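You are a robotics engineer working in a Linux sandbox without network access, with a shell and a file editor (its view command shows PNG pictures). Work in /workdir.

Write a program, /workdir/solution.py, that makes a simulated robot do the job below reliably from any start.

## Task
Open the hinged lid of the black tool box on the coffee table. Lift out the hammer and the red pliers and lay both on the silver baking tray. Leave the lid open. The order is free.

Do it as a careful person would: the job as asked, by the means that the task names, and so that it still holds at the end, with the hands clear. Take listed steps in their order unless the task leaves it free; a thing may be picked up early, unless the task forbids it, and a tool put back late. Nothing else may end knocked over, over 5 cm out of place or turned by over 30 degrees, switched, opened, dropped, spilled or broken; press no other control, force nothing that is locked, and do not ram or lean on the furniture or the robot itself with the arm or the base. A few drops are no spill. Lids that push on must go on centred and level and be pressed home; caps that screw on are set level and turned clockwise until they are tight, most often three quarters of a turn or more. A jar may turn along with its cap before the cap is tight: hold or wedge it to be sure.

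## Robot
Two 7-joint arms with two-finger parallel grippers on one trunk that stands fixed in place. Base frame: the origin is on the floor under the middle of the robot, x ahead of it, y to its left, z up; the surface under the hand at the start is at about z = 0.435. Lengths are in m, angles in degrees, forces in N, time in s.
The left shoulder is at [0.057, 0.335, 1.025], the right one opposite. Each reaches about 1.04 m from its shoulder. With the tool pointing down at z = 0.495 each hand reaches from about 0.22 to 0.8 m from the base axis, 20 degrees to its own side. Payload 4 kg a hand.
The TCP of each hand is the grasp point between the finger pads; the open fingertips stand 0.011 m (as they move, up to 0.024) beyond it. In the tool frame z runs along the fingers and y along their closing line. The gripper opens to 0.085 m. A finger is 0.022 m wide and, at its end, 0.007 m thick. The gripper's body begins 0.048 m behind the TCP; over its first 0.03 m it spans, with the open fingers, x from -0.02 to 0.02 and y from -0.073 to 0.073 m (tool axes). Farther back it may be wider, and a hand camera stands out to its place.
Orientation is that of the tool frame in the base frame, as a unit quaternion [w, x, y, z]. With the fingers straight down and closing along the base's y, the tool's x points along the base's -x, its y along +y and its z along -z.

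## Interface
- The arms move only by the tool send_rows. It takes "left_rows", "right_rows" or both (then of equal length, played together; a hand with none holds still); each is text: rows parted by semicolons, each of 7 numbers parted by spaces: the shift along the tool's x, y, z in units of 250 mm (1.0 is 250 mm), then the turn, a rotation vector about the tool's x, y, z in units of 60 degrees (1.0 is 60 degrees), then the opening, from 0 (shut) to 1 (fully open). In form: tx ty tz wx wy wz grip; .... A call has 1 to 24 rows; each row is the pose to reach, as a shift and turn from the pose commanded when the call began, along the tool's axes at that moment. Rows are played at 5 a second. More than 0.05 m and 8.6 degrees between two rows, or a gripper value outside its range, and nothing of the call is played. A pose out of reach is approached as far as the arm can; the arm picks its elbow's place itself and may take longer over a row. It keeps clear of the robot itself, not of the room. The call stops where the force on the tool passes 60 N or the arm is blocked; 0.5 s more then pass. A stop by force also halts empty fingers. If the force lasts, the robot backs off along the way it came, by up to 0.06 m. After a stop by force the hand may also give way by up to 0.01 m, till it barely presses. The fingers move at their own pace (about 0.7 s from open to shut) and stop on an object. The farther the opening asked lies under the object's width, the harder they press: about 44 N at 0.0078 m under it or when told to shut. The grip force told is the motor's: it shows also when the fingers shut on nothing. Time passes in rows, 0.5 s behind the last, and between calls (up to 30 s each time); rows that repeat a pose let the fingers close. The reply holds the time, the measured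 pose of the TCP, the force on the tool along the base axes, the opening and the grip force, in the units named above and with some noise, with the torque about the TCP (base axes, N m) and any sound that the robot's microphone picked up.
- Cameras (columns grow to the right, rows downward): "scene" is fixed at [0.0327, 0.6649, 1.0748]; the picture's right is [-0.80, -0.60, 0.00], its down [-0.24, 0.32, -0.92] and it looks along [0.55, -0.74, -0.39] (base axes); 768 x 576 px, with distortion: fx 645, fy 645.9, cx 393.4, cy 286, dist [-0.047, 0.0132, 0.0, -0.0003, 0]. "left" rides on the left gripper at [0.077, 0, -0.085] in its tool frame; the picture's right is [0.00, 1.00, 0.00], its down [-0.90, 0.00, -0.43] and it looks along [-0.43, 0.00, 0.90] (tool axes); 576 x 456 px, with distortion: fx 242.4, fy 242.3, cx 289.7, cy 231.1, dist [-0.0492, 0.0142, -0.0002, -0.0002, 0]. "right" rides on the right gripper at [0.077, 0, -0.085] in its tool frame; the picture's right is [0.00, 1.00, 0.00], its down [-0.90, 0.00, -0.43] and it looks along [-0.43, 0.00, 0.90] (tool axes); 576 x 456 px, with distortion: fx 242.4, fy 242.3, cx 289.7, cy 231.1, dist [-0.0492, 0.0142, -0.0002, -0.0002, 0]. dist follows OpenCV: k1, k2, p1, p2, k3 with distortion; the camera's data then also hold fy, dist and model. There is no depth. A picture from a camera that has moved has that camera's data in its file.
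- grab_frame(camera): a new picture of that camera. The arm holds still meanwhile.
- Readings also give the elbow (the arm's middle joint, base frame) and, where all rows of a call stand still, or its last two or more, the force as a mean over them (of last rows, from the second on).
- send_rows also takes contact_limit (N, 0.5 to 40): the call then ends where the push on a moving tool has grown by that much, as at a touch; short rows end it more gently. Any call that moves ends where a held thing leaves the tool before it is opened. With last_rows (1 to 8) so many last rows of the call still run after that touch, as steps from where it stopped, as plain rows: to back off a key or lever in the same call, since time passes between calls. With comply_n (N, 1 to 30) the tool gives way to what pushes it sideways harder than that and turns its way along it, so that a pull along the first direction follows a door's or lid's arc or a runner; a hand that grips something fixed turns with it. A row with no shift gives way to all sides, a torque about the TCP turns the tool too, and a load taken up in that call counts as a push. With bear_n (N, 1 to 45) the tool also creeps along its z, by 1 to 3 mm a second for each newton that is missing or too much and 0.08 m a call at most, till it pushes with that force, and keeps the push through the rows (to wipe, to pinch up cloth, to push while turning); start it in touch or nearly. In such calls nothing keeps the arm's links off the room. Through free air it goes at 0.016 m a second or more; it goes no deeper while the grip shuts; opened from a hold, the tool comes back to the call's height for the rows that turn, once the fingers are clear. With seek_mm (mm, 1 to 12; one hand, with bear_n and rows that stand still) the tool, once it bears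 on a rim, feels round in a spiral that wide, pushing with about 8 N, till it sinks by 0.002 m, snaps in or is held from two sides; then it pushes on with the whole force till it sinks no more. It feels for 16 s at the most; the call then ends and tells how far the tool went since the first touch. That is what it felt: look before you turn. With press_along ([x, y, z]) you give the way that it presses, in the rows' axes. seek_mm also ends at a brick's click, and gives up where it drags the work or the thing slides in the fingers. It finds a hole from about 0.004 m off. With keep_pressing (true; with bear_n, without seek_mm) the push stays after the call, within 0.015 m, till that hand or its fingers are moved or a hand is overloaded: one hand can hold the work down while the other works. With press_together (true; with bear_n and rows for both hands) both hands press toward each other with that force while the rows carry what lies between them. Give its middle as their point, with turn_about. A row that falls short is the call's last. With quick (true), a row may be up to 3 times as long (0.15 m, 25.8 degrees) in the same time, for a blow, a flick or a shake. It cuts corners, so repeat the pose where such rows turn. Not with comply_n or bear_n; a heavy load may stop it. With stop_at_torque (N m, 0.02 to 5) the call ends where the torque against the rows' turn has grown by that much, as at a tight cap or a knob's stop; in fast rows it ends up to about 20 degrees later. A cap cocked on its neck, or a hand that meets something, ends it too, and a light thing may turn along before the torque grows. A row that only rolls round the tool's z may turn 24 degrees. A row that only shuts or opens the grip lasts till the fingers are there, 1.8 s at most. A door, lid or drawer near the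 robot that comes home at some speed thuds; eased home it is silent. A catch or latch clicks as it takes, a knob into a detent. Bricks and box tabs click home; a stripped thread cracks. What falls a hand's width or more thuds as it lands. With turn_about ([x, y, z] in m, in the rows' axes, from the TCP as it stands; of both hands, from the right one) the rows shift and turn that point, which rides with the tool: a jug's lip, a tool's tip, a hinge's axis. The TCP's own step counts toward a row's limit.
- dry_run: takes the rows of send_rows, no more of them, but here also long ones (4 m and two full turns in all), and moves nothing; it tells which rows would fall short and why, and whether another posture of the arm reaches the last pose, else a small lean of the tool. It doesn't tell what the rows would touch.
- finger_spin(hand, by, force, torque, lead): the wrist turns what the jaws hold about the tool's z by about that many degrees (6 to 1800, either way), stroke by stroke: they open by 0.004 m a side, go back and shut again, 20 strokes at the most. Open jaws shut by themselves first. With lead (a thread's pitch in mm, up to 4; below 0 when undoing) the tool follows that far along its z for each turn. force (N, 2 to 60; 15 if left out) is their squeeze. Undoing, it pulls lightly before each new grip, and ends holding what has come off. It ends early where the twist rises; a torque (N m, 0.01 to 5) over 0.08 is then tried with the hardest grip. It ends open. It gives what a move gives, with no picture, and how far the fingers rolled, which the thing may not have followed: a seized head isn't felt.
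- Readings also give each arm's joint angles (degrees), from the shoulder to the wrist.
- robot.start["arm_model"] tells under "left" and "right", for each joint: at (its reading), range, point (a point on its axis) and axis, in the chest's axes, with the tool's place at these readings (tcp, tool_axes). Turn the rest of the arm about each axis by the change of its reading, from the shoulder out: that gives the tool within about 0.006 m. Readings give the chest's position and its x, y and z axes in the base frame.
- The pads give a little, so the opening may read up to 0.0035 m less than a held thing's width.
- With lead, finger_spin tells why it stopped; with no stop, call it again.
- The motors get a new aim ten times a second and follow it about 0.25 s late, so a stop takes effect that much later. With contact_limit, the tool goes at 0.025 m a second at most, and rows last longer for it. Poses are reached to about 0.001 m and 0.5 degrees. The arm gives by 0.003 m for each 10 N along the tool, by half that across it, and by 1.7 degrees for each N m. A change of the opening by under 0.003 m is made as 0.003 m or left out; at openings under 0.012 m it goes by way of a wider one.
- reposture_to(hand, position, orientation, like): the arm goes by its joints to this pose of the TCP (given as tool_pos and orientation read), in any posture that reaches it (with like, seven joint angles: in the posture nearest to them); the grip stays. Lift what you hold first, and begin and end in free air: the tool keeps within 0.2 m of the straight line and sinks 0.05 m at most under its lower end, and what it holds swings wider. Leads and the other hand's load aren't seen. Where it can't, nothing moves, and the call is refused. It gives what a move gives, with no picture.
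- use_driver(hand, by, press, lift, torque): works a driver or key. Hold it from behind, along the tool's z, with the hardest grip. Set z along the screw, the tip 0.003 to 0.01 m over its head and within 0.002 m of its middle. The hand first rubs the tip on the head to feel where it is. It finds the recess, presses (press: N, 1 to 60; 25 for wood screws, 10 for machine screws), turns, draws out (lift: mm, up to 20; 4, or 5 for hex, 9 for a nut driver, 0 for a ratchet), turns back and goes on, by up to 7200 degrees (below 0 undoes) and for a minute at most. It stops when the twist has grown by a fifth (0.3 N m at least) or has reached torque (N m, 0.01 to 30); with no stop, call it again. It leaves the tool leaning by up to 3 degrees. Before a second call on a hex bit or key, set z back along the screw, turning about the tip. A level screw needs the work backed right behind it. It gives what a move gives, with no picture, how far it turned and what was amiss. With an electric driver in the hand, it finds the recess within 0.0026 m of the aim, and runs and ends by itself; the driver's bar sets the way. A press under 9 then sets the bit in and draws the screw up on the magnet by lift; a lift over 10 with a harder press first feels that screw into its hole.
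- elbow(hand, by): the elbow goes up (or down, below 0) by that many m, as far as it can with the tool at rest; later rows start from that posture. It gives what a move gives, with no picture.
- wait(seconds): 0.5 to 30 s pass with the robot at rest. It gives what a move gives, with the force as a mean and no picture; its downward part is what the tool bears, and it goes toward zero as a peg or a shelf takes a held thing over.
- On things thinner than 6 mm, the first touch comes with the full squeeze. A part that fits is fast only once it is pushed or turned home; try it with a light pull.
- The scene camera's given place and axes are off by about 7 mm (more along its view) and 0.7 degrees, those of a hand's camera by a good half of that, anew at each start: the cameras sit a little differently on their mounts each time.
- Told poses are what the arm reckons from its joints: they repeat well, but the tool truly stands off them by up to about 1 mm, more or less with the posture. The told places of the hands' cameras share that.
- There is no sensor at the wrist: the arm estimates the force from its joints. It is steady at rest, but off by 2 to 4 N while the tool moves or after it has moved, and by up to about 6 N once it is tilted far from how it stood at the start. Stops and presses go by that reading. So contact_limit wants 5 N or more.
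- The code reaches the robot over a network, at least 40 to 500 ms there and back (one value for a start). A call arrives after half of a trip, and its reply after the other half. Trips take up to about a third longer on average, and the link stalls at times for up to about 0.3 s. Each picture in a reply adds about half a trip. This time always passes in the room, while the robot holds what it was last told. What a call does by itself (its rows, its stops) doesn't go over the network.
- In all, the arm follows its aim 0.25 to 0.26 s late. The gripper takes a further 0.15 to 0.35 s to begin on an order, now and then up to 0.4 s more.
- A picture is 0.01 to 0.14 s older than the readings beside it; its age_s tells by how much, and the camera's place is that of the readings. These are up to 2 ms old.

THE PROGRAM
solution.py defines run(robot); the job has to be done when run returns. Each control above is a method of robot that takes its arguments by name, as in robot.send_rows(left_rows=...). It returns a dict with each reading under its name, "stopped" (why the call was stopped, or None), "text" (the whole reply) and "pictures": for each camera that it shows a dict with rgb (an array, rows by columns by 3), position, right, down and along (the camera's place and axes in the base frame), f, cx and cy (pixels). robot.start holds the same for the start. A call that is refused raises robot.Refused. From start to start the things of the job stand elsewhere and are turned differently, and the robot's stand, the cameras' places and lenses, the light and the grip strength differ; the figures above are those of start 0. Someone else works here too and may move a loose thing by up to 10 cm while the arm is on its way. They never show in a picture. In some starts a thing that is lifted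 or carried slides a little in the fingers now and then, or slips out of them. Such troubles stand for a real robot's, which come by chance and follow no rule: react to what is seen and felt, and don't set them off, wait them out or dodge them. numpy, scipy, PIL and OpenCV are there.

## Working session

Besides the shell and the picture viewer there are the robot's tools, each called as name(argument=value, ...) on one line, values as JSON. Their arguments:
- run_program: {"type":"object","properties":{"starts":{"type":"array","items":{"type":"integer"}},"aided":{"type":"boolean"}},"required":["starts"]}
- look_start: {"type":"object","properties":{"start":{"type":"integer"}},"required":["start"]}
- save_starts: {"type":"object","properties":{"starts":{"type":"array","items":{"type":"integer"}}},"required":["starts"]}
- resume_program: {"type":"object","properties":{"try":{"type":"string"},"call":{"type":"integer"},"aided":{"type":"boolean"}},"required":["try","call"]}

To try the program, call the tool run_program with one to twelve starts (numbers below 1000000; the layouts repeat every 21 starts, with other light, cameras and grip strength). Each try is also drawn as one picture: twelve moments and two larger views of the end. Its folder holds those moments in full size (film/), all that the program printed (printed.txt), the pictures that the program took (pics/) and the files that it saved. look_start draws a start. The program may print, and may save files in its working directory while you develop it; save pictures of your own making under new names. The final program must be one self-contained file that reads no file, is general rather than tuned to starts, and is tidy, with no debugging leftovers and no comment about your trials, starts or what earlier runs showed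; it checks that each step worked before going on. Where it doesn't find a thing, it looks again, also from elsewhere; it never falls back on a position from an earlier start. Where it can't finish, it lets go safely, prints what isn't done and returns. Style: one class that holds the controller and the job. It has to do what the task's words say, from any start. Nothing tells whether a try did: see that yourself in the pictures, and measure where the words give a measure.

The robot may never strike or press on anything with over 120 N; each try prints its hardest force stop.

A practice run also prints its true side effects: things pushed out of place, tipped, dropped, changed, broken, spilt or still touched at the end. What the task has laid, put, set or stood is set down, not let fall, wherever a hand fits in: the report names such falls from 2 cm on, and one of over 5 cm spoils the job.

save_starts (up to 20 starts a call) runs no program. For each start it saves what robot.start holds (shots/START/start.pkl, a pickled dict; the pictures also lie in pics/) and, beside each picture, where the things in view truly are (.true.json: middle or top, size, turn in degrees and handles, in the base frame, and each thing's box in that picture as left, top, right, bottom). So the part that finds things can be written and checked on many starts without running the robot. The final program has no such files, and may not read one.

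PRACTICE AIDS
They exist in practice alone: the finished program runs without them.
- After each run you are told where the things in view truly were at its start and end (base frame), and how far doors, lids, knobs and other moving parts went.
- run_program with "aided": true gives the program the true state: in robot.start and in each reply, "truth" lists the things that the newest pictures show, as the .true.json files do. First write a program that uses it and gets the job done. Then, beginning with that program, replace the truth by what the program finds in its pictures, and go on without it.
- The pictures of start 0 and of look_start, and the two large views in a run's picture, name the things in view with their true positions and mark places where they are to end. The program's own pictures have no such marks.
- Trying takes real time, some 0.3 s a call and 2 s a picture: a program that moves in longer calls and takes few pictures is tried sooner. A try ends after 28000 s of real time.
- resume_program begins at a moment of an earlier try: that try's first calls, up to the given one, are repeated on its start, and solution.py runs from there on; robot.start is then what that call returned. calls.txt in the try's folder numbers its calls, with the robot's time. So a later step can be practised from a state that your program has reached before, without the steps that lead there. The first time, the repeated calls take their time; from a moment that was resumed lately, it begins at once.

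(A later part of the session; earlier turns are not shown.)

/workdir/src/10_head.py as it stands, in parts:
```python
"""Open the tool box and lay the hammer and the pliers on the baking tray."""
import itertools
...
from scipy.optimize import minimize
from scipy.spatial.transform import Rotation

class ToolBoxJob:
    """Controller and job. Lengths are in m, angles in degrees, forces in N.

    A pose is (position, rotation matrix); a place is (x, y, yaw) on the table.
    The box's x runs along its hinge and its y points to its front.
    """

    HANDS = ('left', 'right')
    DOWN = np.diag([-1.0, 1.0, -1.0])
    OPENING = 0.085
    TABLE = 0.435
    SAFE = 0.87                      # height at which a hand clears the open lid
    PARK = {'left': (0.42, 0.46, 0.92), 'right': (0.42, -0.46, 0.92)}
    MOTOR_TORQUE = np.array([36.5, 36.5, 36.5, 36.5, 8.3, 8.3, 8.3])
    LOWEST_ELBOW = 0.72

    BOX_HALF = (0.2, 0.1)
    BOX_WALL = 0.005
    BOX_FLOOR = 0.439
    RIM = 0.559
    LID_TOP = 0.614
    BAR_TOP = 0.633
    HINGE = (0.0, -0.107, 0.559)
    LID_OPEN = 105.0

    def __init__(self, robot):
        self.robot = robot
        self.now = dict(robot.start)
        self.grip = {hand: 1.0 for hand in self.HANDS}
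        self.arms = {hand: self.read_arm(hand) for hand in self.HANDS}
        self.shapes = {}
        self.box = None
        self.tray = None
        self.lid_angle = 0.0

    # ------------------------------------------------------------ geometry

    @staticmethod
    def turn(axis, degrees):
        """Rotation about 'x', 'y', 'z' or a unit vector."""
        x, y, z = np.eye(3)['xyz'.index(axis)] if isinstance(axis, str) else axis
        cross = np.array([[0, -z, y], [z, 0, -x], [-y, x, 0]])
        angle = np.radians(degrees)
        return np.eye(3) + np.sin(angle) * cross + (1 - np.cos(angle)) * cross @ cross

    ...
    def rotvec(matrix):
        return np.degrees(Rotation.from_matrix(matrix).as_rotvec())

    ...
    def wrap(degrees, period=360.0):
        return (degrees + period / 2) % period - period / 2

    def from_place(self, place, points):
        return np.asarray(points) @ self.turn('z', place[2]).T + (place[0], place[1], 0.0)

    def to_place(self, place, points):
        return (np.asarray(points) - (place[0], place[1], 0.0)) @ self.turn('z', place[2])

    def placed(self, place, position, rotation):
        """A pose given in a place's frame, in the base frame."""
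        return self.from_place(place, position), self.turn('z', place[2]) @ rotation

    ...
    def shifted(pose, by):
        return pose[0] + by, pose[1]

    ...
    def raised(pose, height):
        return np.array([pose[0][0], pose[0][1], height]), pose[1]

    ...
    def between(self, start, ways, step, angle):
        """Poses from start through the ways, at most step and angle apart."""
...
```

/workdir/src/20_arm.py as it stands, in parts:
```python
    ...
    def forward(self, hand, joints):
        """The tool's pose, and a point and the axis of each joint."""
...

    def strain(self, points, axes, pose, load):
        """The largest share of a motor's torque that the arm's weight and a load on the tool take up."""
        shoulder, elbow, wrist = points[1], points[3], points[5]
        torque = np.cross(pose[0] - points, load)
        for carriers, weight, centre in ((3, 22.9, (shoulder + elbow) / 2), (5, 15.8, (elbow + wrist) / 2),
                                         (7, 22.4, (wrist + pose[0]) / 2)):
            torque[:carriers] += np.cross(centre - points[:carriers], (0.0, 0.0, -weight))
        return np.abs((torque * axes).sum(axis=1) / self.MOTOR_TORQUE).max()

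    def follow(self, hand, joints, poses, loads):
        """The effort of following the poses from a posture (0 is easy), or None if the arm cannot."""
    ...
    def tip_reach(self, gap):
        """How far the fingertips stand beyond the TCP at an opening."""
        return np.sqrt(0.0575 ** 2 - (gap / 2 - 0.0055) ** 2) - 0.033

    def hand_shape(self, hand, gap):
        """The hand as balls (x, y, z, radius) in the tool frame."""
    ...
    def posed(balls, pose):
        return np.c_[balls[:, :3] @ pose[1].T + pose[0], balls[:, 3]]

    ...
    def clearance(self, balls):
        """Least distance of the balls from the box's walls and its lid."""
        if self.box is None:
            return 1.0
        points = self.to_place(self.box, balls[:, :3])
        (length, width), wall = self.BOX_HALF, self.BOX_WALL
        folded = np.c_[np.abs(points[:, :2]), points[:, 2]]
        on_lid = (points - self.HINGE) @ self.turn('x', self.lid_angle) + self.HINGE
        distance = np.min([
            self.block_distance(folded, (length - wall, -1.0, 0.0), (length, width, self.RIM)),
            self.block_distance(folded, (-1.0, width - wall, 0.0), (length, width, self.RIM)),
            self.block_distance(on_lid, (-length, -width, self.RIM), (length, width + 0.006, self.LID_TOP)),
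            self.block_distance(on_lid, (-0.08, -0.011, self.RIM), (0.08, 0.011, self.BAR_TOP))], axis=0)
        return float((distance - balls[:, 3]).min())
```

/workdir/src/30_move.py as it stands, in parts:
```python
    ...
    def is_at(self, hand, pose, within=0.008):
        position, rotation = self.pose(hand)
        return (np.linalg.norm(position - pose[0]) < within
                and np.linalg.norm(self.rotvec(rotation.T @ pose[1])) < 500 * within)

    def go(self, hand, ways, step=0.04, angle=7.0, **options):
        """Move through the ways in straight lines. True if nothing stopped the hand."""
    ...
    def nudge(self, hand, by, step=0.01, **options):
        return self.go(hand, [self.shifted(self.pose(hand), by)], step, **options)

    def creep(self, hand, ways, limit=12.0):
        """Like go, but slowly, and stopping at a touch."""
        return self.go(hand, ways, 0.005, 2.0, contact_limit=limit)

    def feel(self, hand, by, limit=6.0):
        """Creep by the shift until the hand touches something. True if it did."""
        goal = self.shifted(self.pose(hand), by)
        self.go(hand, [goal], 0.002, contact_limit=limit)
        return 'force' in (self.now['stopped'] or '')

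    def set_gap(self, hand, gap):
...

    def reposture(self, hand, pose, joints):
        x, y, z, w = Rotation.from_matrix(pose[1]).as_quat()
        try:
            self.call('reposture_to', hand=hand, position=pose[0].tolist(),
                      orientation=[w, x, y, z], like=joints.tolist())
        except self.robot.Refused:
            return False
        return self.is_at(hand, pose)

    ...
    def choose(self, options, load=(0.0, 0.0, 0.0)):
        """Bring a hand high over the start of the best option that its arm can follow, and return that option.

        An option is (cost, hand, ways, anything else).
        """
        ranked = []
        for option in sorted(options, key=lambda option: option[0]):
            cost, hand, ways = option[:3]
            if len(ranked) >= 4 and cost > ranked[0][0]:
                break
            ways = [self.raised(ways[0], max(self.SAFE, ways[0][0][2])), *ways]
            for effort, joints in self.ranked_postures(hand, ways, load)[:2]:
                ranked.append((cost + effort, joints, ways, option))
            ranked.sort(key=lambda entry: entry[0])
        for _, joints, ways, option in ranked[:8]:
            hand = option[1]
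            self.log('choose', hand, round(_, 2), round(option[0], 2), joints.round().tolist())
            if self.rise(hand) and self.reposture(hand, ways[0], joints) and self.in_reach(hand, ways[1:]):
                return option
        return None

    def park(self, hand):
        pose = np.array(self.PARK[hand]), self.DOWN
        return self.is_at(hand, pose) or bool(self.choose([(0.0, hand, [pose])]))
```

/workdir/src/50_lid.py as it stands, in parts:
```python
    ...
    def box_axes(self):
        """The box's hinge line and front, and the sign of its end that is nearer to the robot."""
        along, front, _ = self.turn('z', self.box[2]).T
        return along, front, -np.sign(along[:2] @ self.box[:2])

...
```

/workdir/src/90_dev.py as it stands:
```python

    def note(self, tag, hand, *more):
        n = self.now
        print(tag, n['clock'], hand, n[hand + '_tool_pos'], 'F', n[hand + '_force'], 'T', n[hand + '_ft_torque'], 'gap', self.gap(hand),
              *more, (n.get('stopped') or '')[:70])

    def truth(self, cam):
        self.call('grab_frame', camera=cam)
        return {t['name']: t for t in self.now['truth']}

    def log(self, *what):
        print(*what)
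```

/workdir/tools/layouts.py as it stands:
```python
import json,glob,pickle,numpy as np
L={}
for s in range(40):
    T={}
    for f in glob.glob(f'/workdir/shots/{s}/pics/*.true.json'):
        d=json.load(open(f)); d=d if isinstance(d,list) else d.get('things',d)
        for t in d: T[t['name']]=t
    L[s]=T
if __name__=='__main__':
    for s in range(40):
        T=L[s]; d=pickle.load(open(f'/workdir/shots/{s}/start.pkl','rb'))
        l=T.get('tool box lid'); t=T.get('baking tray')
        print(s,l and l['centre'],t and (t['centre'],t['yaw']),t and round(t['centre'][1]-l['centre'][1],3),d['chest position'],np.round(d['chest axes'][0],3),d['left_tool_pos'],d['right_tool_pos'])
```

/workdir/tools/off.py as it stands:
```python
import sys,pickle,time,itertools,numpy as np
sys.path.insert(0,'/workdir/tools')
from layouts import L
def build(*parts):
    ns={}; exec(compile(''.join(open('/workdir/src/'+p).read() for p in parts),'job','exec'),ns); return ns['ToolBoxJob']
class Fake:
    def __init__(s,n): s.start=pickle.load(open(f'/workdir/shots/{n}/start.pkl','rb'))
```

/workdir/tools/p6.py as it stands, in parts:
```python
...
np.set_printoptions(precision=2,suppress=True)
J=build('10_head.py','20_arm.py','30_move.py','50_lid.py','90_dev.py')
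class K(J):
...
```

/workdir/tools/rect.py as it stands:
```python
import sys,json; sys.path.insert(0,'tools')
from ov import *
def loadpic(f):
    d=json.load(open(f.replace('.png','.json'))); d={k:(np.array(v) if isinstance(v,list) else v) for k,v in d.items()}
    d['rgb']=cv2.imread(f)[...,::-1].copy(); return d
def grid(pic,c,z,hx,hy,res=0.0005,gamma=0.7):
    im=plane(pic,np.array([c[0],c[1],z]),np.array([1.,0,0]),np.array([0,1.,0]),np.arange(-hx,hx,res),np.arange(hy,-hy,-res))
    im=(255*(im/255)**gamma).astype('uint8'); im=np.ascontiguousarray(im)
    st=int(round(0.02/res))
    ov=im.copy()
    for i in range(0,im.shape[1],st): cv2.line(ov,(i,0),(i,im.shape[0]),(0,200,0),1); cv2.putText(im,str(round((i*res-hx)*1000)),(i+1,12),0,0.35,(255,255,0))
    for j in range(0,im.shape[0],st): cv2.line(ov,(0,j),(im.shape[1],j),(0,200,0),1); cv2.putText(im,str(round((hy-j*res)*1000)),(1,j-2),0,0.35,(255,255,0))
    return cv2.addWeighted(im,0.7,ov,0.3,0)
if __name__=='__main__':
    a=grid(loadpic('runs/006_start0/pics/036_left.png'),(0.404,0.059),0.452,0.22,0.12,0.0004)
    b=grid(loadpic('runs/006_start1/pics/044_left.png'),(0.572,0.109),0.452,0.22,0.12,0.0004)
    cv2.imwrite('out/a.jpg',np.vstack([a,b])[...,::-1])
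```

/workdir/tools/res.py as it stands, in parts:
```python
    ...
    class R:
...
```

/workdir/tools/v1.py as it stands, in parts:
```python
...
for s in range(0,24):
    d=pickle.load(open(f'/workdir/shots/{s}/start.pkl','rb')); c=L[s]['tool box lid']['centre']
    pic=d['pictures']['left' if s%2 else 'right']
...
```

View /workdir/out/a.jpg

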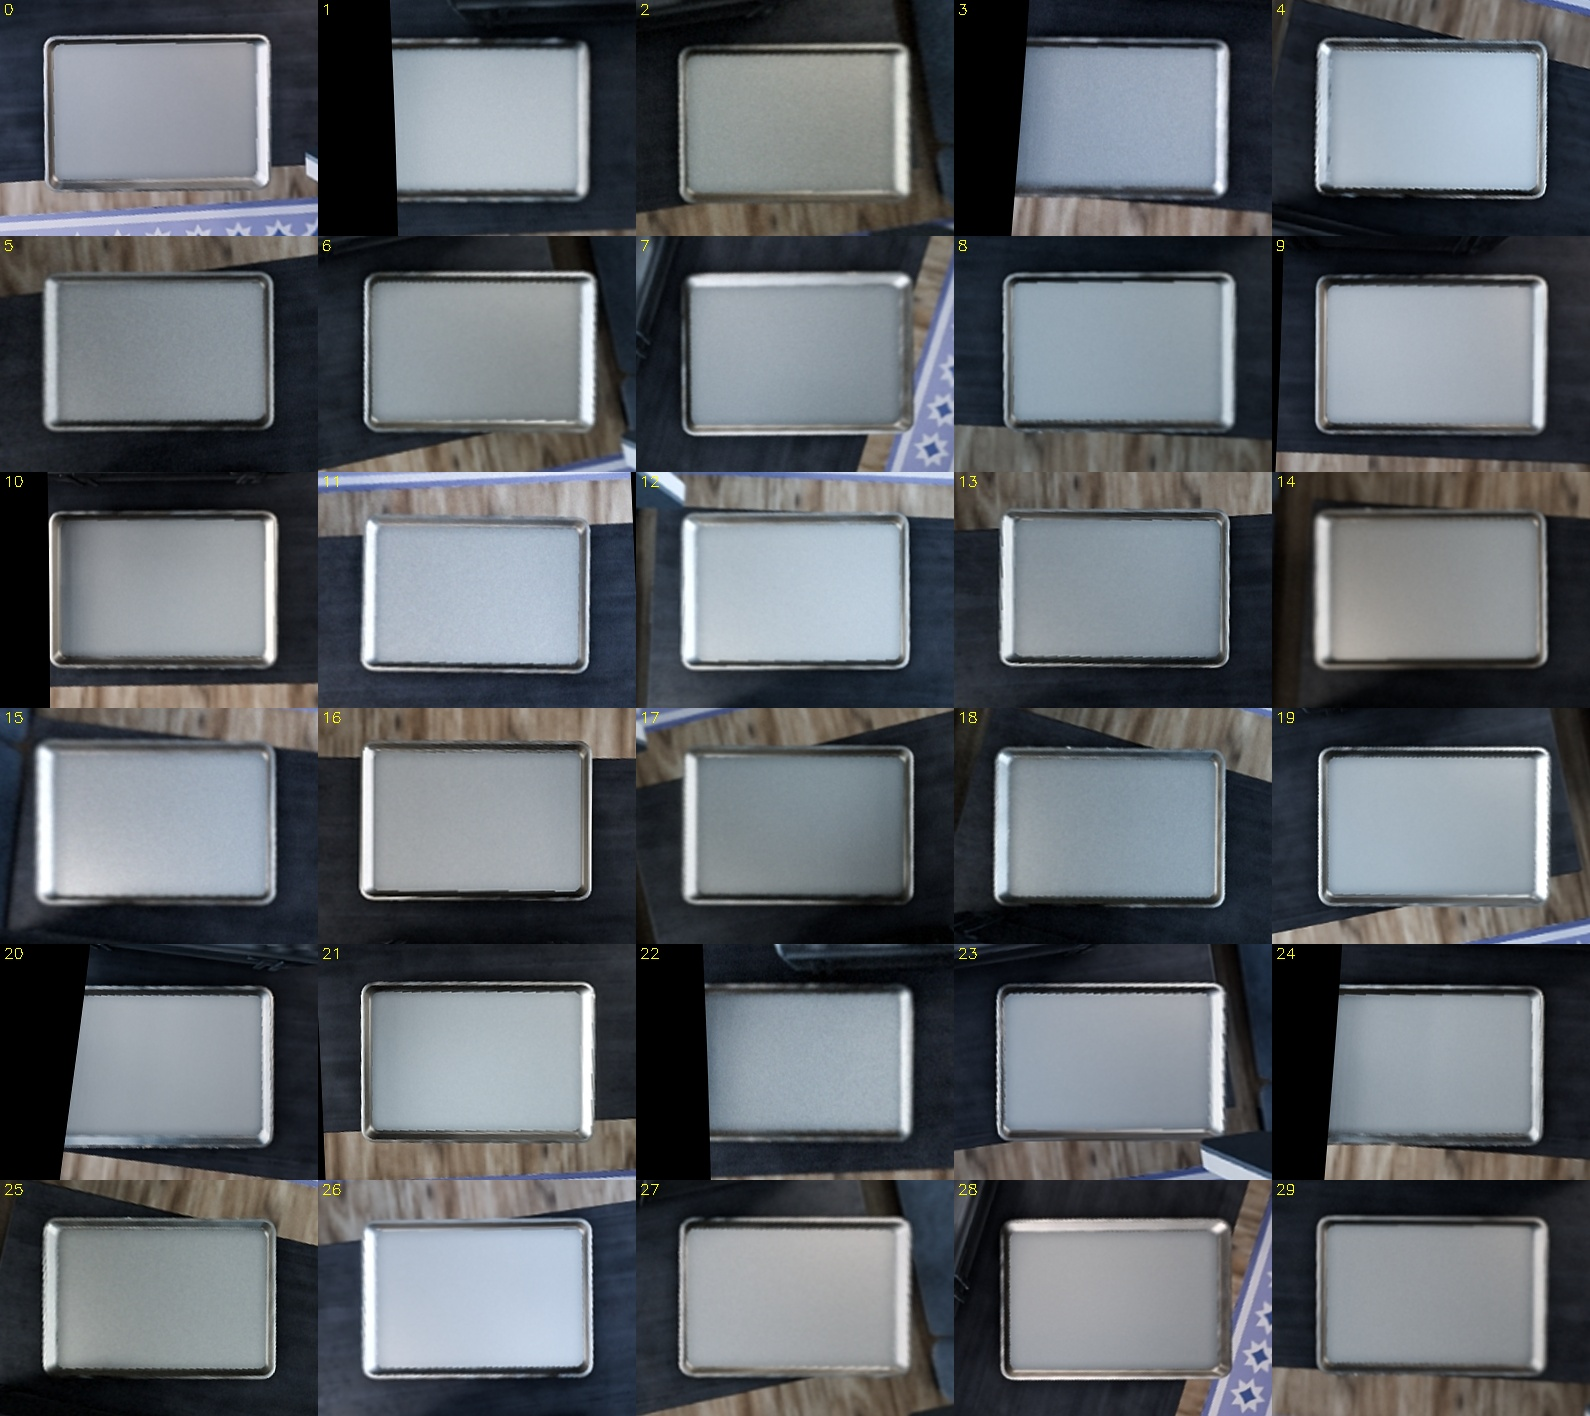

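```bash
cd /workdir && cat > tools/v2.py <<'E'
from rect import *
import sys
a=grid(loadpic('runs/006_start1/pics/044_left.png'),(0.572,0.109-0.025),0.452,0.2,0.08,0.0003)
cv2.imwrite('out/a.jpg',a[...,::-1])
E
python3 tools/v2.py; cat > tools/t.py <<'E'
from off import *
J=build('10_head.py','20_arm.py','30_move.py'); b=J(Fake(4))
(p,R),pts,ax=b.forward('left',np.array([0,0,0,0,0,0,0.]))
print(pts.round(4),p,ax.round(2),b.arms['left']['range'])
for e in (0,10,20,30,45,90,130):
    (p,R),pts,ax=b.forward('left',np.array([0,40,0,e,0,30,0.])); print(e,np.linalg.norm(pts[5]-pts[1]),R.T@(pts[5]-p),R.T@(pts[6]-p))
E
cd tools; python3 t.py
```

```text
[[0.06   0.3301 0.8964]
 [0.06   0.3355 1.0248]
 [0.06   0.3418 1.2352]
 [0.06   0.3355 1.4456]
 [0.0601 0.329  1.654 ]
 [0.06   0.3289 1.76  ]
 [0.06   0.3287 1.9275]] [0.05991747 0.32865766 2.06945535] [[ 0.  0. -1.]
 [ 0.  1.  0.]
 [-0. -0.  1.]
 [ 0.  1.  0.]
 [ 0.  0.  1.]
 [ 0.  1. -0.]
 [-0.  0.  1.]] [[-175.  175.]
 [-126.  126.]
 [-175.  175.]
 [   2.  145.]
 [-175.  175.]
 [-117.  117.]
 [-175.  175.]]
0 0.7351844851880065 [-1.03913234e-04 -2.63214794e-04 -3.09500180e-01] [-7.2330032e-05 -1.4540016e-05 -1.4200024e-01]
10 0.7324482902565682 [-1.03913234e-04 -2.63214794e-04 -3.09500180e-01] [-7.2330032e-05 -1.4540016e-05 -1.4200024e-01]
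20 0.7242569671409184 [-1.03913234e-04 -2.63214794e-04 -3.09500180e-01] [-7.2330032e-05 -1.4540016e-05 -1.4200024e-01]
30 0.7106769696113182 [-1.03913234e-04 -2.63214794e-04 -3.09500180e-01] [-7.2330032e-05 -1.4540016e-05 -1.4200024e-01]
45 0.6804571658858352 [-1.03913234e-04 -2.63214794e-04 -3.09500180e-01] [-7.2330032e-05 -1.4540016e-05 -1.4200024e-01]
90 0.525312585943352 [-1.03913234e-04 -2.63214794e-04 -3.09500180e-01] [-7.2330032e-05 -1.4540016e-05 -1.4200024e-01]
130 0.3254079004402173 [-1.03913234e-04 -2.63214794e-04 -3.09500180e-01] [-7.2330032e-05 -1.4540016e-05 -1.4200024e-01]
```

View /workdir/out/a.jpg

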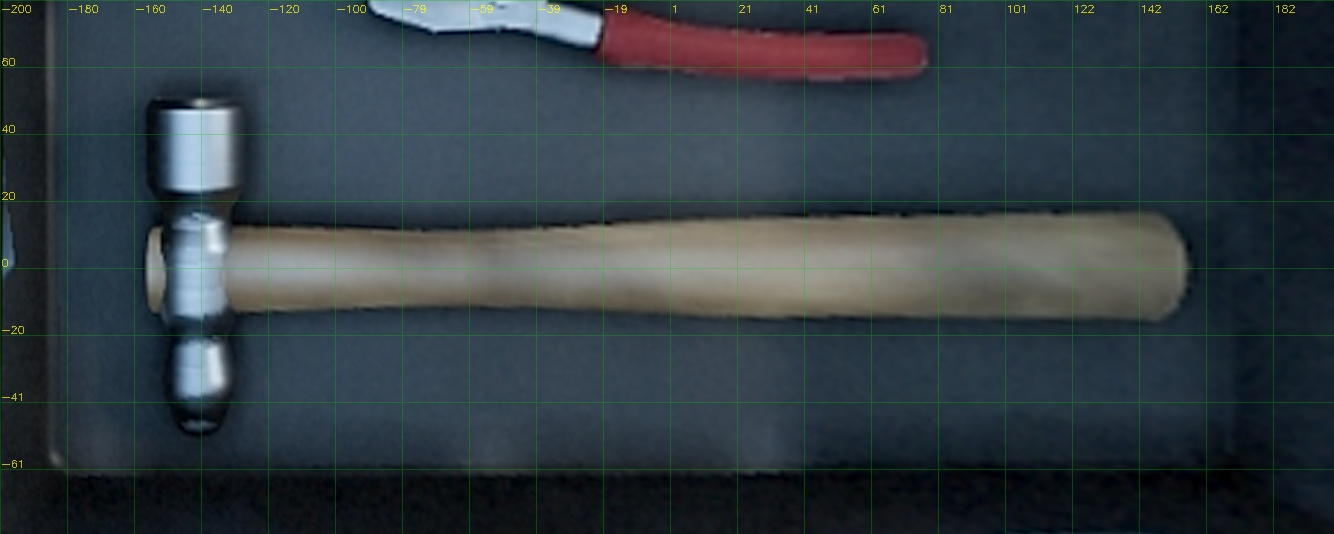

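```bash
cd /workdir && python3 - <<'E'
import re
p='src/10_head.py'; s=open(p).read()
s=s.replace('''    A pose is (position, rotation matrix); a place is (x, y, yaw) on the table.
    The box's x runs along its hinge and its y points to its front.
''','''    A pose is (position, rotation matrix); a place is (x, y, yaw) on the table.
    The box's x runs along its hinge and its y points to its front.
    A tool's x runs from its head to the end of its handles.
''')
s=s.replace('''    LOWEST_ELBOW = 0.72
''','''    LOWEST_ELBOW = 0.72
    ARM_LENGTH = 0.735               # from the shoulder to the wrist
    HAND_LENGTH = 0.31               # from the wrist to the TCP
''')
s=s.replace('''    LID_OPEN = 105.0
''','''    LID_OPEN = 105.0
    TRAY_HALF = (0.172, 0.112)       # of its flat floor
    TRAY_FLOOR = 0.437

    # Each tool as balls (x, y, radius), and its grips as (x, y, yaw, opening, width held).
    BODY = {'hammer': [(-0.142, y, 0.015) for y in np.linspace(-0.036, 0.036, 5)]
                      + [(x, 0.0, 0.015) for x in np.linspace(-0.12, 0.14, 14)],
            'pliers': [(x, 0.0, 0.012) for x in (-0.078, -0.06, -0.04)]
                      + [(x, y, 0.008) for x in np.linspace(-0.015, 0.072, 6) for y in (-0.019, 0.019)]}
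    GRIPS = {'hammer': [(-0.095, 0.0, 0.0, 0.048, 0.025)],
             'pliers': [(0.008, -0.0175, -7.0, 0.028, 0.015), (0.008, 0.0175, 7.0, 0.028, 0.015)]}
    WEIGHT = {'hammer': 6.5, 'pliers': 3.0}
''')
s=s.replace('''        self.box = None
        self.tray = None
''','''        self.places = {}
        self.laid = set()
''')
open(p,'w').write(s)
for p in ('src/20_arm.py','src/50_lid.py'):
    s=open(p).read()
    s=s.replace("if self.box is None:","if 'box' not in self.places:").replace("self.box[","self.places['box'][").replace("self.box,","self.places['box'],")
    open(p,'w').write(s)
E
grep -n "places" src/20_arm.py src/50_lid.py
```

```text
src/20_arm.py:140:        if 'box' not in self.places:
src/20_arm.py:142:        points = self.to_place(self.places['box'], balls[:, :3])
src/50_lid.py:6:        along, front, _ = self.turn('z', self.places['box'][2]).T
src/50_lid.py:7:        return along, front, -np.sign(along[:2] @ self.places['box'][:2])
src/50_lid.py:12:        return self.placed(self.places['box'], point - rotation @ finger, rotation)
src/50_lid.py:53:                self.note('pry', ahead, self.now[ahead + '_joint angles'], (self.to_place(self.places['box'], [self.pose(ahead)[0] + self.pose(ahead)[1] @ f for f in (pinning, lifting)]) * 1000).round(1).tolist())
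src/50_lid.py:65:        hinge = self.from_place(self.places['box'], self.HINGE)
src/50_lid.py:75:            options.append((lean / 200.0, hand, self.lid_arc(self.placed(self.places['box'], *grasp), range(2, 103, 10)), grasp))
src/50_lid.py:80:        grasp = self.lid_arc(self.placed(self.places['box'], *option[3]), [2.0])[0]
```

```bash
cd /workdir && cat > src/60_tools.py <<'E'
    # ----------------------------------------------------------- the tools

    def floor_at(self, place):
        """The height of what lies under a place: the box's floor, the tray's or the table."""
        for name, half, height in (('box', self.BOX_HALF, self.BOX_FLOOR), ('tray', self.TRAY_HALF, self.TRAY_FLOOR)):
            if name in self.places and (np.abs(self.to_place(self.places[name], place)[:2]) < half).all():
                return height
        return self.TABLE

    def body(self, name, place):
        x, y, radius = np.array(self.BODY[name]).T
        return np.c_[self.from_place(place, np.c_[x, y, radius + self.floor_at(place)]), radius]

    def tray_margin(self, balls):
        """How far the balls lie inside the tray's flat floor."""
        offset = np.abs(self.to_place(self.places['tray'], balls[:, :3])[:, :2])
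        return float((self.TRAY_HALF - offset - balls[:, 3:]).min())

    def tool_margin(self, name, balls):
        """Least distance of the balls from the tools other than the named one."""
        others = [self.body(other, self.places[other]) for other in self.BODY if other != name and other in self.places]
        return min(((cdist(balls[:, :3], other[:, :3]) - balls[:, 3:] - other[:, 3]).min() for other in others),
                   default=1.0)

    def on_tray(self, name):
        body = self.body(name, self.places[name])
        return self.tray_margin(body) > -0.01 and self.tool_margin(name, body) > -0.006

    def holding_pose(self, place, grasp):
        position, rotation = self.placed(place, *grasp)
        return position + (0.0, 0.0, self.floor_at(place)), rotation

    def room_along(self, balls, ways):
        """Least distance from the box of balls that ride with the hand along the ways."""
        poses = self.between(ways[0], ways[1:], 0.02, 20.0)
        return self.clearance(np.vstack([self.posed(balls, pose) for pose in poses]))

    def grasps(self, hand, name):
        """(cost, pose in the tool's frame, opening, width) of the grasps that the hand can come down to."""
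        found = []
        for (x, y, yaw, gap, width), flip, pitch in itertools.product(self.GRIPS[name], (0, 180), (0, -9, 9, -17, 17)):
            options = []
            for roll in (0, -4, 4, -8, 8, -12, 12, -16, 16):
                rotation = (self.turn('z', yaw) @ self.turn('x', roll) @ self.turn('y', pitch)
                            @ self.DOWN @ self.turn('z', flip))
                lowest = np.abs(rotation[2, :2]) @ (0.009, gap / 2 + 0.003)
                grasp = np.array([x, y, lowest + 0.002]) - rotation[:, 2] * self.tip_reach(width), rotation
                pose, shape = self.holding_pose(self.places[name], grasp), self.hand_shape(hand, gap)
                room = min(self.room_along(shape, [self.raised(pose, self.SAFE), pose]),
                           self.tool_margin(name, self.posed(shape, pose)) + 0.004)
                if room > 0.004:
                    cost = (pitch / 22.0) ** 2 + (roll / 22.0) ** 2 + max(0.0, 0.011 - room) / 0.005
                    options.append((cost, grasp, gap, width))
            found += sorted(options, key=lambda option: option[0])[:1]
        return found

    def free_places(self, name):
        """(cost, place) of the best places for a tool on the tray."""
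        tray, found = self.places['tray'], []
        for x, y, yaw in itertools.product((-0.06, -0.03, 0.0, 0.03, 0.06), np.linspace(-0.075, 0.075, 11), (0, 180)):
            place = np.array([*self.from_place(tray, (x, y, 0.0))[:2], tray[2] + yaw])
            body = self.body(name, place)
            edge, other = self.tray_margin(body), self.tool_margin(name, body)
            if edge > 0.008 and other > 0.015 and abs(self.wrap(place[2] - self.places[name][2])) < 120.0:
                cost = max(0.0, 0.028 - edge) / 0.025 + max(0.0, 0.04 - other) / 0.025 + max(0.0, 0.03 - abs(y)) * 12.0
                found.append((cost, place))
        return found

    def puts(self, hand, name, grasp, gap, places):
        """(cost, ways) from high above down to the given places with the tool in the hand, best first."""
        shape, found = self.hand_shape(hand, gap), []
        load = self.body(name, np.zeros(3))
        load[:, :3] = (load[:, :3] - (0.0, 0.0, self.floor_at(np.zeros(3))) - grasp[0]) @ grasp[1]
        for (cost, place), aside in itertools.product(places, (0.0, 0.05, 0.09)):
            pose = self.holding_pose(place, grasp)
            high = self.shifted(self.raised(pose, self.SAFE), -aside * self.box_axes()[1])
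            ways = [high, self.raised(pose, self.HOVER - 0.06), pose]
            cost += 5.0 * aside + self.stretch(hand, ways)
            if cost < np.inf and self.tool_margin(name, self.posed(shape, pose)) > 0.005:
                found.append((cost, ways))
        best = []
        for cost, ways in sorted(found, key=lambda option: option[0]):
            if len(best) >= 3 and cost > best[2][0]:
                break
            room = self.room_along(np.vstack([shape, load]), ways)
            if room > 0.012:
                best = sorted(best + [(cost + max(0.0, 0.035 - room) / 0.025, ways)], key=lambda option: option[0])
        return best[:6]

    def holds(self, hand, width):
        return self.grip[hand] == 0.0 and 0.55 * width < self.gap(hand) < 1.5 * width

    def pick(self, hand, name, grasp, gap, width):
        """From high over a tool, take it and lift it. Gives the pose at which it was taken, or None."""
        self.set_gap(hand, gap)
        hover = self.raised(self.holding_pose(self.places[name], grasp), self.HOVER)
        if not (self.go(hand, [hover]) and self.stayed(name, hand)):
            return None
        pose = self.holding_pose(self.places[name], grasp)
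        if self.go(hand, [self.raised(pose, self.RIM + 0.06)], 0.02):
            self.creep(hand, [pose])
        self.note('at ' + name, hand, self.pose(hand)[0] - pose[0])
        if self.is_at(hand, pose, 0.02):
            self.set_gap(hand, 0.0)
        taken = self.pose(hand)
        if self.holds(hand, width):
            self.creep(hand, [self.raised(taken, self.RIM + 0.05)], self.WEIGHT[name] + 12.0)
        self.note('lifted', hand)
        if not self.holds(hand, width):
            self.set_gap(hand, gap)
            return None
        return taken

    def set_down(self, hand, pose, gap, width):
        """Lower what the hand holds until it is borne, then let go. False if it is not borne or was lost."""
        self.go(hand, [self.raised(pose, min(self.pose(hand)[0][2], pose[0][2] + 0.12))], 0.02)
        for limit in (10.0, 14.0):
            self.creep(hand, [self.shifted(pose, (0.0, 0.0, -0.02))], limit)
            self.note('down', hand, self.pose(hand)[0] - pose[0])
            if self.pose(hand)[0][2] < pose[0][2] + 0.004:
                break
        borne = self.touched() and self.holds(hand, width) and self.is_at(hand, pose, 0.025)
        if borne:
            self.nudge(hand, (0.0, 0.0, 0.001))
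            self.set_gap(hand, gap)
            self.nudge(hand, (0.0, 0.0, 0.05))
        return borne

    def lay(self, hand, name, grasp, gap, width):
        """Carry the tool in the hand to a free place on the tray and set it down there."""
        for _ in range(4):
            if not (self.rise(hand) and self.holds(hand, width)):
                return False
            puts = self.puts(hand, name, grasp, gap, self.free_places(name))
            ways = next((ways for _, ways in puts if self.can_follow(hand, ways, self.WEIGHT[name])), None)
            if ways is None:
                return False
            done = (self.go(hand, ways[:2], 0.03) and self.stayed('tray', hand)
                    and self.set_down(hand, ways[2], gap, width))
            self.note('laid', hand, done)
            self.go(hand, ways[1::-1] if self.pose(hand)[0][2] < ways[1][0][2] else ways[:1])
            if done:
                place = self.places[name]
                self.places[name] = np.array([*(ways[2][0] - ways[2][1] @ grasp[1].T @ grasp[0])[:2],
                                              self.rotvec(ways[2][1] @ grasp[1].T)[2]])
                return True
        return False

    def transfer(self, name):
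        """One attempt to bring a tool from where it was seen to the tray. It ends with an empty hand."""
        places, options = self.free_places(name), []
        for hand in self.HANDS:
            for cost, grasp, gap, width in self.grasps(hand, name):
                pose = self.holding_pose(self.places[name], grasp)
                lift = [pose, self.raised(pose, self.SAFE)]
                if self.stretch(hand, lift) < np.inf:
                    options += [(cost + more, hand, lift + ways, (grasp, gap, width))
                                for more, ways in self.puts(hand, name, grasp, gap, places)[:2]]
        option = self.choose(options, (0.0, 0.0, -self.WEIGHT[name]))
        if option is None:
            return False
        hand, (grasp, gap, width) = option[1], option[3]
        taken = self.pick(hand, name, grasp, gap, width)
        done = taken is not None and self.lay(hand, name, grasp, gap, width)
        if self.holds(hand, width):
            self.go(hand, [self.raised(taken, max(self.pose(hand)[0][2], self.HOVER))], 0.03)
            self.set_down(hand, taken, gap, width)
        self.set_gap(hand, gap)
        self.rise(hand)
        return done

E
python3 - <<'E'
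p='/workdir/src/10_head.py'; s=open(p).read()
s=s.replace("from scipy.spatial.transform","from scipy.spatial.distance import cdist\nfrom scipy.spatial.transform")
s=s.replace("""    PARK = {'left': (0.42, 0.46, 0.92), 'right': (0.42, -0.46, 0.92)}
""","""    HOVER = 0.68                     # height from which a hand takes its last look
    PARK = {'left': (0.42, 0.52, 0.96), 'right': (0.42, -0.52, 0.96)}
""")
open(p,'w').write(s)
p='/workdir/src/20_arm.py'; s=open(p).read()
s=s.replace('''    def strain(self''','''    def stretch(self, hand, poses):
        """A quick cost for reaching far; infinite if a pose is surely out of reach."""
        wrists = np.array([position - self.HAND_LENGTH * rotation[:, 2] for position, rotation in poses])
        share = np.linalg.norm(wrists - self.arms[hand]['point'][1], axis=1).max() / self.ARM_LENGTH
        return max(0.0, share - 0.9) * 8.0 if share < 0.99 else np.inf

    def strain(self''')
open(p,'w').write(s)
p='/workdir/src/30_move.py'; s=open(p).read()
s=s.replace('''        goal = self.shifted(self.pose(hand), by)
        self.go(hand, [goal], 0.002, contact_limit=limit)
        return 'force' in (self.now['stopped'] or '')
''','''        self.nudge(hand, by, 0.002, contact_limit=limit)
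        return self.touched()

    def touched(self):
        return 'force' in (self.now['stopped'] or '')
''')
s=s.replace('''    def reposture(self''','''    def can_follow(self, hand, ways, weight):
        """Whether the arm can carry a weight through the ways from its present posture."""
        poses = self.between(self.pose(hand), ways, 0.12, 22.0)
        effort = self.follow(hand, np.array(self.now[hand + '_joint angles']), poses, [(0.0, 0.0, -weight)] * len(poses))
        return effort is not None and self.in_reach(hand, ways)

    def reposture(self''')
s=s.replace('''        ranked = []
        for option in sorted(options, key=lambda option: option[0]):
            cost, hand, ways = option[:3]
            if len(ranked) >= 4 and cost > ranked[0][0]:
                break
''','''        ranked = []
        for cost, option in sorted(((option[0] + self.stretch(*option[1:3]), option) for option in options),
                                   key=lambda entry: entry[0]):
            hand, ways = option[1:3]
            if cost == np.inf or len(ranked) >= 4 and cost + 0.3 > ranked[0][0]:
                break
''')
s=s.replace('''            if self.rise(hand) and self.reposture''','''            self.make_room(hand, ways)
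            if self.rise(hand) and self.reposture''')
s=s.replace('''    def park(self, hand):''','''    def make_room(self, hand, ways):
        """Park the other hand if it is idle and near the ways."""
        other = self.HANDS[1 - self.HANDS.index(hand)]
        position = self.pose(other)[0]
        side = np.sign(self.PARK[other][1])
        if position[2] > self.SAFE - 0.03 and min(side * (position[1] - way[0][1]) for way in ways) < 0.4:
            self.park(other)

    def park(self, hand):''')
open(p,'w').write(s)
E
cat > tools/p7.py <<'E'
from off import *
np.set_printoptions(precision=3,suppress=True)
J=build('10_head.py','20_arm.py','30_move.py','50_lid.py','60_tools.py','90_dev.py')
class K(J):
    def set_gap(s,*a): pass
    def rise(s,h): return True
    def make_room(s,*a): pass
    def log(s,*a): s.lg=a
    def reposture(s,h,p,j): s.j=j; return True
    def in_reach(s,*a): return True
    def choose(s,o,load):
        s.t1=time.time(); s.o=J.choose(s,o,load); s.n=len(o); return None
for s in [int(a) for a in sys.argv[1:]] or range(21):
    b=K(Fake(s)); c=L[s]['tool box lid']['centre']; t=L[s]['baking tray']; b.lid_angle=105
    B=np.array([c[0],c[1]-0.002,-2.0]); b.places={'box':B,'tray':np.array([*t['centre'][:2],t['yaw']])}
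    b.places['hammer']=np.array([*b.from_place(B,(0,-0.025,0))[:2],-2]); b.places['pliers']=np.array([*b.from_place(B,(0,0.058,0))[:2],-2])
    print(s,B,b.places['tray'])
    for n in ('hammer','pliers'):
        t0=time.time(); b.transfer(n); o=b.o
        if o is None: print('  ',n,'NONE',b.n); continue
        g=o[3][0]; w=o[2]
        b.places[n]=np.array([*(w[-1][0]-w[-1][1]@g[1].T@g[0])[:2],b.rotvec(w[-1][1]@g[1].T)[2]])
        body=b.body(n,b.places[n])
        print('  ',n,b.lg[1:],'z',g[1][:,2].round(2),'cam',g[1][0,0].round(),'put',b.to_place(b.places['tray'],b.places[n]*[1,1,0])[:2],'aside',np.linalg.norm((w[2][0]-w[3][0])[:2]).round(2),'edge',round(b.tray_margin(body),3),round(b.tool_margin(n,body),3),b.n,round(b.t1-t0,1),round(time.time()-b.t1,1))
E
cd tools; OMP_NUM_THREADS=1 python3 p7.py
```

```text
0 [ 0.406  0.059 -2.   ] [ 0.59  -0.287 -3.   ]
   hammer ('right', np.float64(0.65), 0.65, [40.0, 38.0, -30.0, 93.0, 24.0, 62.0, -80.0]) z [ 0.   -0.14 -0.99] cam 1.0 put [ 0.    -0.045] aside 0.0 edge 0.015 0.362 16 0.2 0.4
   pliers ('right', np.float64(0.58), 0.53, [18.0, 43.0, -45.0, 94.0, -148.0, -42.0, -82.0]) z [ 0.03  0.27 -0.96] cam -1.0 put [-0.     0.045] aside 0.0 edge 0.04 0.048 20 0.4 0.4
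1 [ 0.572  0.109 -2.   ] [ 0.384 -0.149 -2.   ]
   hammer ('left', np.float64(0.88), 0.82, [7.0, 31.0, -30.0, 107.0, 22.0, 35.0, -48.0]) z [ 0.16 -0.14 -0.98] cam 1.0 put [ 0.    -0.045] aside 0.0 edge 0.015 0.326 12 0.3 0.4
   pliers ('left', np.float64(2.8), np.float64(2.78), [13.0, 40.0, -30.0, 95.0, -126.0, -53.0, 121.0]) z [ 0.32  0.23 -0.92] cam 1.0 put [-0.03  0.03] aside 0.05 edge 0.052 0.025 16 1.0 0.7
2 [ 0.57   0.063 -2.   ] [ 0.736 -0.235 -9.   ]
   hammer ('right', np.float64(2.54), 1.54, [31.0, 50.0, -30.0, 68.0, 28.0, 75.0, -64.0]) z [ 0.   -0.14 -0.99] cam 1.0 put [-0.    -0.045] aside 0.0 edge 0.015 0.3 8 0.2 0.7
   pliers ('right', np.float64(1.58), np.float64(1.39), [23.0, 49.0, -30.0, 73.0, 27.0, 45.0, 114.0]) z [ 0.19  0.25 -0.95] cam -1.0 put [-0.    0.03] aside 0.05 edge 0.055 0.033 14 0.5 0.4
3 [ 0.572  0.109 -2.   ] [ 0.398 -0.204  4.   ]
   hammer ('left', np.float64(0.88), 0.65, [5.0, 36.0, -30.0, 98.0, 14.0, 47.0, -37.0]) z [ 0.   -0.14 -0.99] cam 1.0 put [ 0.   -0.03] aside 0.0 edge 0.015 0.35 24 0.2 0.3
   pliers ('right', np.float64(1.72), np.float64(1.21), [28.0, 53.0, -30.0, 65.0, -152.0, -50.0, -68.0]) z [ 0.19  0.25 -0.95] cam -1.0 put [0.03  0.045] aside 0.05 edge 0.04 0.033 30 0.5 1.4
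4 [ 0.694  0.059 -2.   ] [   0.611   -0.248 -167.   ]
   hammer ('right', np.float64(1.61), 0.82, [29.0, 58.0, -30.0, 53.0, 38.0, 77.0, -58.0]) z [ 0.16 -0.14 -0.98] cam 1.0 put [-0.    0.03] aside 0.0 edge 0.015 0.318 6 0.2 0.4
   pliers ('right', np.float64(2.93), np.float64(2.07), [30.0, 56.0, -10.0, 54.0, 12.0, 47.0, -51.0]) z [ 0.32  0.23 -0.92] cam 1.0 put [ 0.    -0.045] aside 0.09 edge 0.04 0.033 8 0.4 1.4
5 [ 0.672  0.059 -2.   ] [  0.635  -0.267 172.   ]
   hammer ('right', np.float64(1.42), 0.82, [29.0, 55.0, -30.0, 59.0, -142.0, -74.0, 119.0]) z [ 0.16 -0.14 -0.98] cam 1.0 put [-0.     0.045] aside 0.0 edge 0.015 0.363 7 0.2 0.3
   pliers ('right', np.float64(1.72), 1.13, [22.0, 56.0, -30.0, 60.0, -145.0, -48.0, -66.0]) z [ 0.32  0.23 -0.92] cam -1.0 put [-0.06  -0.045] aside 0.0 edge 0.032 0.048 8 0.3 1.4
6 [ 0.645  0.109 -2.   ] [  0.736  -0.205 -12.   ]
   hammer ('right', np.float64(2.76), 1.02, [35.0, 63.0, -30.0, 39.0, 31.0, 89.0, -56.0]) z [ 0.   -0.14 -0.99] cam 1.0 put [-0.    -0.045] aside 0.0 edge 0.015 0.312 6 0.2 0.9
   pliers ('right', np.float64(2.12), np.float64(1.39), [36.0, 55.0, -10.0, 57.0, 15.0, 46.0, -60.0]) z [ 0.32  0.23 -0.92] cam 1.0 put [0.03 0.03] aside 0.0 edge 0.055 0.033 8 0.4 1.3
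7 [ 0.57   0.164 -2.   ] [  0.497  -0.185 -72.   ]
   hammer ('right', np.float64(1.79), 1.14, [43.0, 57.0, -30.0, 55.0, 37.0, 79.0, -73.0]) z [ 0.16 -0.14 -0.98] cam 1.0 put [ 0.    -0.045] aside 0.05 edge 0.015 0.275 12 0.3 0.4
   pliers ('left', np.float64(1.12), 0.7, [46.0, 40.0, 35.0, 93.0, -6.0, 46.0, -5.0]) z [ 0.19  0.25 -0.95] cam 1.0 put [-0.     0.045] aside 0.0 edge 0.04 0.048 26 0.7 0.3
8 [ 0.678  0.059 -2.   ] [ 0.584 -0.257  3.   ]
   hammer ('right', np.float64(1.43), 0.82, [29.0, 56.0, -30.0, 57.0, -142.0, -75.0, 120.0]) z [ 0.16 -0.14 -0.98] cam 1.0 put [-0.    -0.045] aside 0.0 edge 0.015 0.368 10 0.2 0.3
   pliers ('right', np.float64(2.05), 1.38, [30.0, 54.0, -10.0, 59.0, 12.0, 45.0, -53.0]) z [ 0.32  0.23 -0.92] cam 1.0 put [0.    0.045] aside 0.05 edge 0.04 0.048 8 0.4 1.3
9 [ 0.467  0.109 -2.   ] [ 0.555 -0.169  2.   ]
   hammer ('right', np.float64(2.3), 1.55, [44.0, 44.0, -30.0, 83.0, -145.0, -66.0, 95.0]) z [ 0.16 -0.14 -0.98] cam 1.0 put [-0.    -0.045] aside 0.0 edge 0.015 0.311 12 0.4 0.8
   pliers ('right', np.float64(1.85), np.float64(1.75), [28.0, 47.0, -30.0, 77.0, 17.0, 47.0, -66.0]) z [ 0.03  0.27 -0.96] cam 1.0 put [0.   0.03] aside 0.05 edge 0.055 0.033 20 0.8 0.4
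10 [ 0.433  0.059 -2.   ] [ 0.421 -0.227 -1.   ]
   hammer ('right', np.float64(2.28), 1.47, [34.0, 43.0, -30.0, 84.0, 17.0, 70.0, -69.0]) z [-0.16 -0.14 -0.98] cam 1.0 put [ 0.    -0.045] aside 0.0 edge 0.015 0.335 28 0.4 2.5
   pliers ('right', np.float64(1.39), np.float64(1.36), [24.0, 41.0, -30.0, 90.0, 15.0, 40.0, -65.0]) z [ 0.03  0.27 -0.96] cam 1.0 put [-0.    0.03] aside 0.05 edge 0.055 0.033 24 0.8 0.4
11 [ 0.57   0.159 -2.   ] [  0.525  -0.232 177.   ]
   hammer ('left', np.float64(1.15), 0.82, [-18.0, 40.0, -60.0, 111.0, -131.0, -44.0, 114.0]) z [ 0.16 -0.14 -0.98] cam 1.0 put [ 0.   -0.03] aside 0.0 edge 0.015 0.366 20 0.2 0.5
   pliers ('right', np.float64(1.63), 0.82, [49.0, 54.0, 10.0, 56.0, -13.0, 53.0, -48.0]) z [ 0.19  0.25 -0.95] cam 1.0 put [-0.06  0.06] aside 0.0 edge 0.025 0.048 12 0.4 1.4
12 [ 0.613  0.109 -2.   ] [   0.639   -0.204 -177.   ]
   hammer ('right', np.float64(1.24), 0.82, [36.0, 54.0, -30.0, 60.0, -143.0, -75.0, 112.0]) z [ 0.16 -0.14 -0.98] cam 1.0 put [0.    0.045] aside 0.0 edge 0.015 0.36 10 0.2 0.3
   pliers ('right', np.float64(1.7), 0.95, [43.0, 54.0, 10.0, 56.0, -15.0, 53.0, -41.0]) z [ 0.19  0.25 -0.95] cam 1.0 put [-0.    -0.045] aside 0.05 edge 0.04 0.048 12 0.4 0.7
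13 [ 0.718  0.159 -2.   ] [  0.617  -0.183 177.   ]
   hammer ('left', np.float64(1.94), np.float64(1.2), [-1.0, 44.0, -30.0, 83.0, 21.0, 48.0, -31.0]) z [ 0.16 -0.14 -0.98] cam 1.0 put [-0.     0.015] aside 0.0 edge 0.015 0.378 6 0.2 0.3
   pliers ('left', np.float64(4.06), np.float64(3.17), [6.0, 52.0, -30.0, 69.0, 51.0, 59.0, 143.0]) z [ 0.32  0.23 -0.92] cam -1.0 put [ 0.06  -0.075] aside 0.05 edge 0.01 0.027 4 0.3 0.4
14 [ 0.696  0.159 -2.   ] [   0.676   -0.155 -176.   ]
   hammer ('left', np.float64(3.31), np.float64(1.45), [37.0, 41.0, 35.0, 90.0, -38.0, 51.0, 13.0]) z [ 0.16 -0.14 -0.98] cam 1.0 put [0.   0.03] aside 0.0 edge 0.015 0.35 6 0.2 0.7
   pliers NONE 0
15 [ 0.706  0.159 -2.   ] [   0.662   -0.143 -173.   ]
   hammer ('left', np.float64(2.97), np.float64(1.34), [37.0, 42.0, 35.0, 87.0, -38.0, 52.0, 13.0]) z [ 0.16 -0.14 -0.98] cam 1.0 put [-0.    0.03] aside 0.0 edge 0.015 0.329 6 0.2 0.3
   pliers NONE 0
16 [ 0.52   0.071 -2.   ] [  0.52   -0.238 180.   ]
   hammer ('right', np.float64(0.77), 0.65, [34.0, 47.0, -30.0, 76.0, 27.0, 71.0, -70.0]) z [ 0.   -0.14 -0.99] cam 1.0 put [-0.     0.045] aside 0.0 edge 0.015 0.357 20 0.3 0.3
   pliers ('right', np.float64(0.94), 0.8, [32.0, 46.0, -10.0, 73.0, -5.0, 49.0, -45.0]) z [ 0.03  0.27 -0.96] cam 1.0 put [ 0.    -0.045] aside 0.05 edge 0.04 0.048 20 0.5 0.3
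17 [ 0.581  0.159 -2.   ] [  0.604  -0.167 166.   ]
   hammer ('right', np.float64(1.96), 0.65, [41.0, 62.0, -30.0, 42.0, 30.0, 88.0, -64.0]) z [ 0.   -0.14 -0.99] cam 1.0 put [-0.     0.045] aside 0.0 edge 0.015 0.332 12 0.2 1.0
   pliers ('right', np.float64(1.64), 0.7, [57.0, 58.0, 35.0, 54.0, -38.0, 59.0, -36.0]) z [ 0.19  0.25 -0.95] cam 1.0 put [-0.06  -0.045] aside 0.0 edge 0.032 0.048 20 0.4 1.9
18 [ 0.652  0.109 -2.   ] [   0.638   -0.194 -164.   ]
   hammer ('right', np.float64(1.66), 0.82, [35.0, 58.0, -30.0, 52.0, -142.0, -78.0, 117.0]) z [ 0.16 -0.14 -0.98] cam 1.0 put [-0.    0.03] aside 0.0 edge 0.015 0.311 8 0.2 0.4
   pliers ('right', np.float64(3.26), np.float64(2.4), [36.0, 56.0, -10.0, 56.0, 15.0, 47.0, -59.0]) z [ 0.32  0.23 -0.92] cam 1.0 put [-0.    -0.045] aside 0.09 edge 0.04 0.033 8 0.4 1.3
19 [ 0.674  0.059 -2.   ] [  0.657  -0.27  -12.   ]
   hammer ('right', np.float64(1.62), 0.82, [29.0, 55.0, -30.0, 58.0, 38.0, 74.0, -61.0]) z [ 0.16 -0.14 -0.98] cam 1.0 put [-0.    -0.045] aside 0.0 edge 0.015 0.351 6 0.2 0.5
   pliers ('right', np.float64(1.75), 1.13, [22.0, 57.0, -30.0, 59.0, -145.0, -48.0, 114.0]) z [ 0.32  0.23 -0.92] cam 1.0 put [0.    0.045] aside 0.0 edge 0.04 0.048 8 0.3 1.4
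20 [ 0.424  0.059 -2.   ] [ 0.402 -0.23   7.   ]
   hammer ('left', np.float64(1.83), np.float64(0.86), [56.0, 19.0, 10.0, 124.0, -6.0, 25.0, -41.0]) z [ 0.16 -0.14 -0.98] cam 1.0 put [ 0.    -0.045] aside 0.0 edge 0.015 0.334 28 0.3 2.2
   pliers ('right', np.float64(1.54), np.float64(1.47), [25.0, 40.0, -30.0, 92.0, 16.0, 39.0, -66.0]) z [ 0.03  0.27 -0.96] cam 1.0 put [0.   0.03] aside 0.05 edge 0.055 0.033 24 0.8 0.4
```

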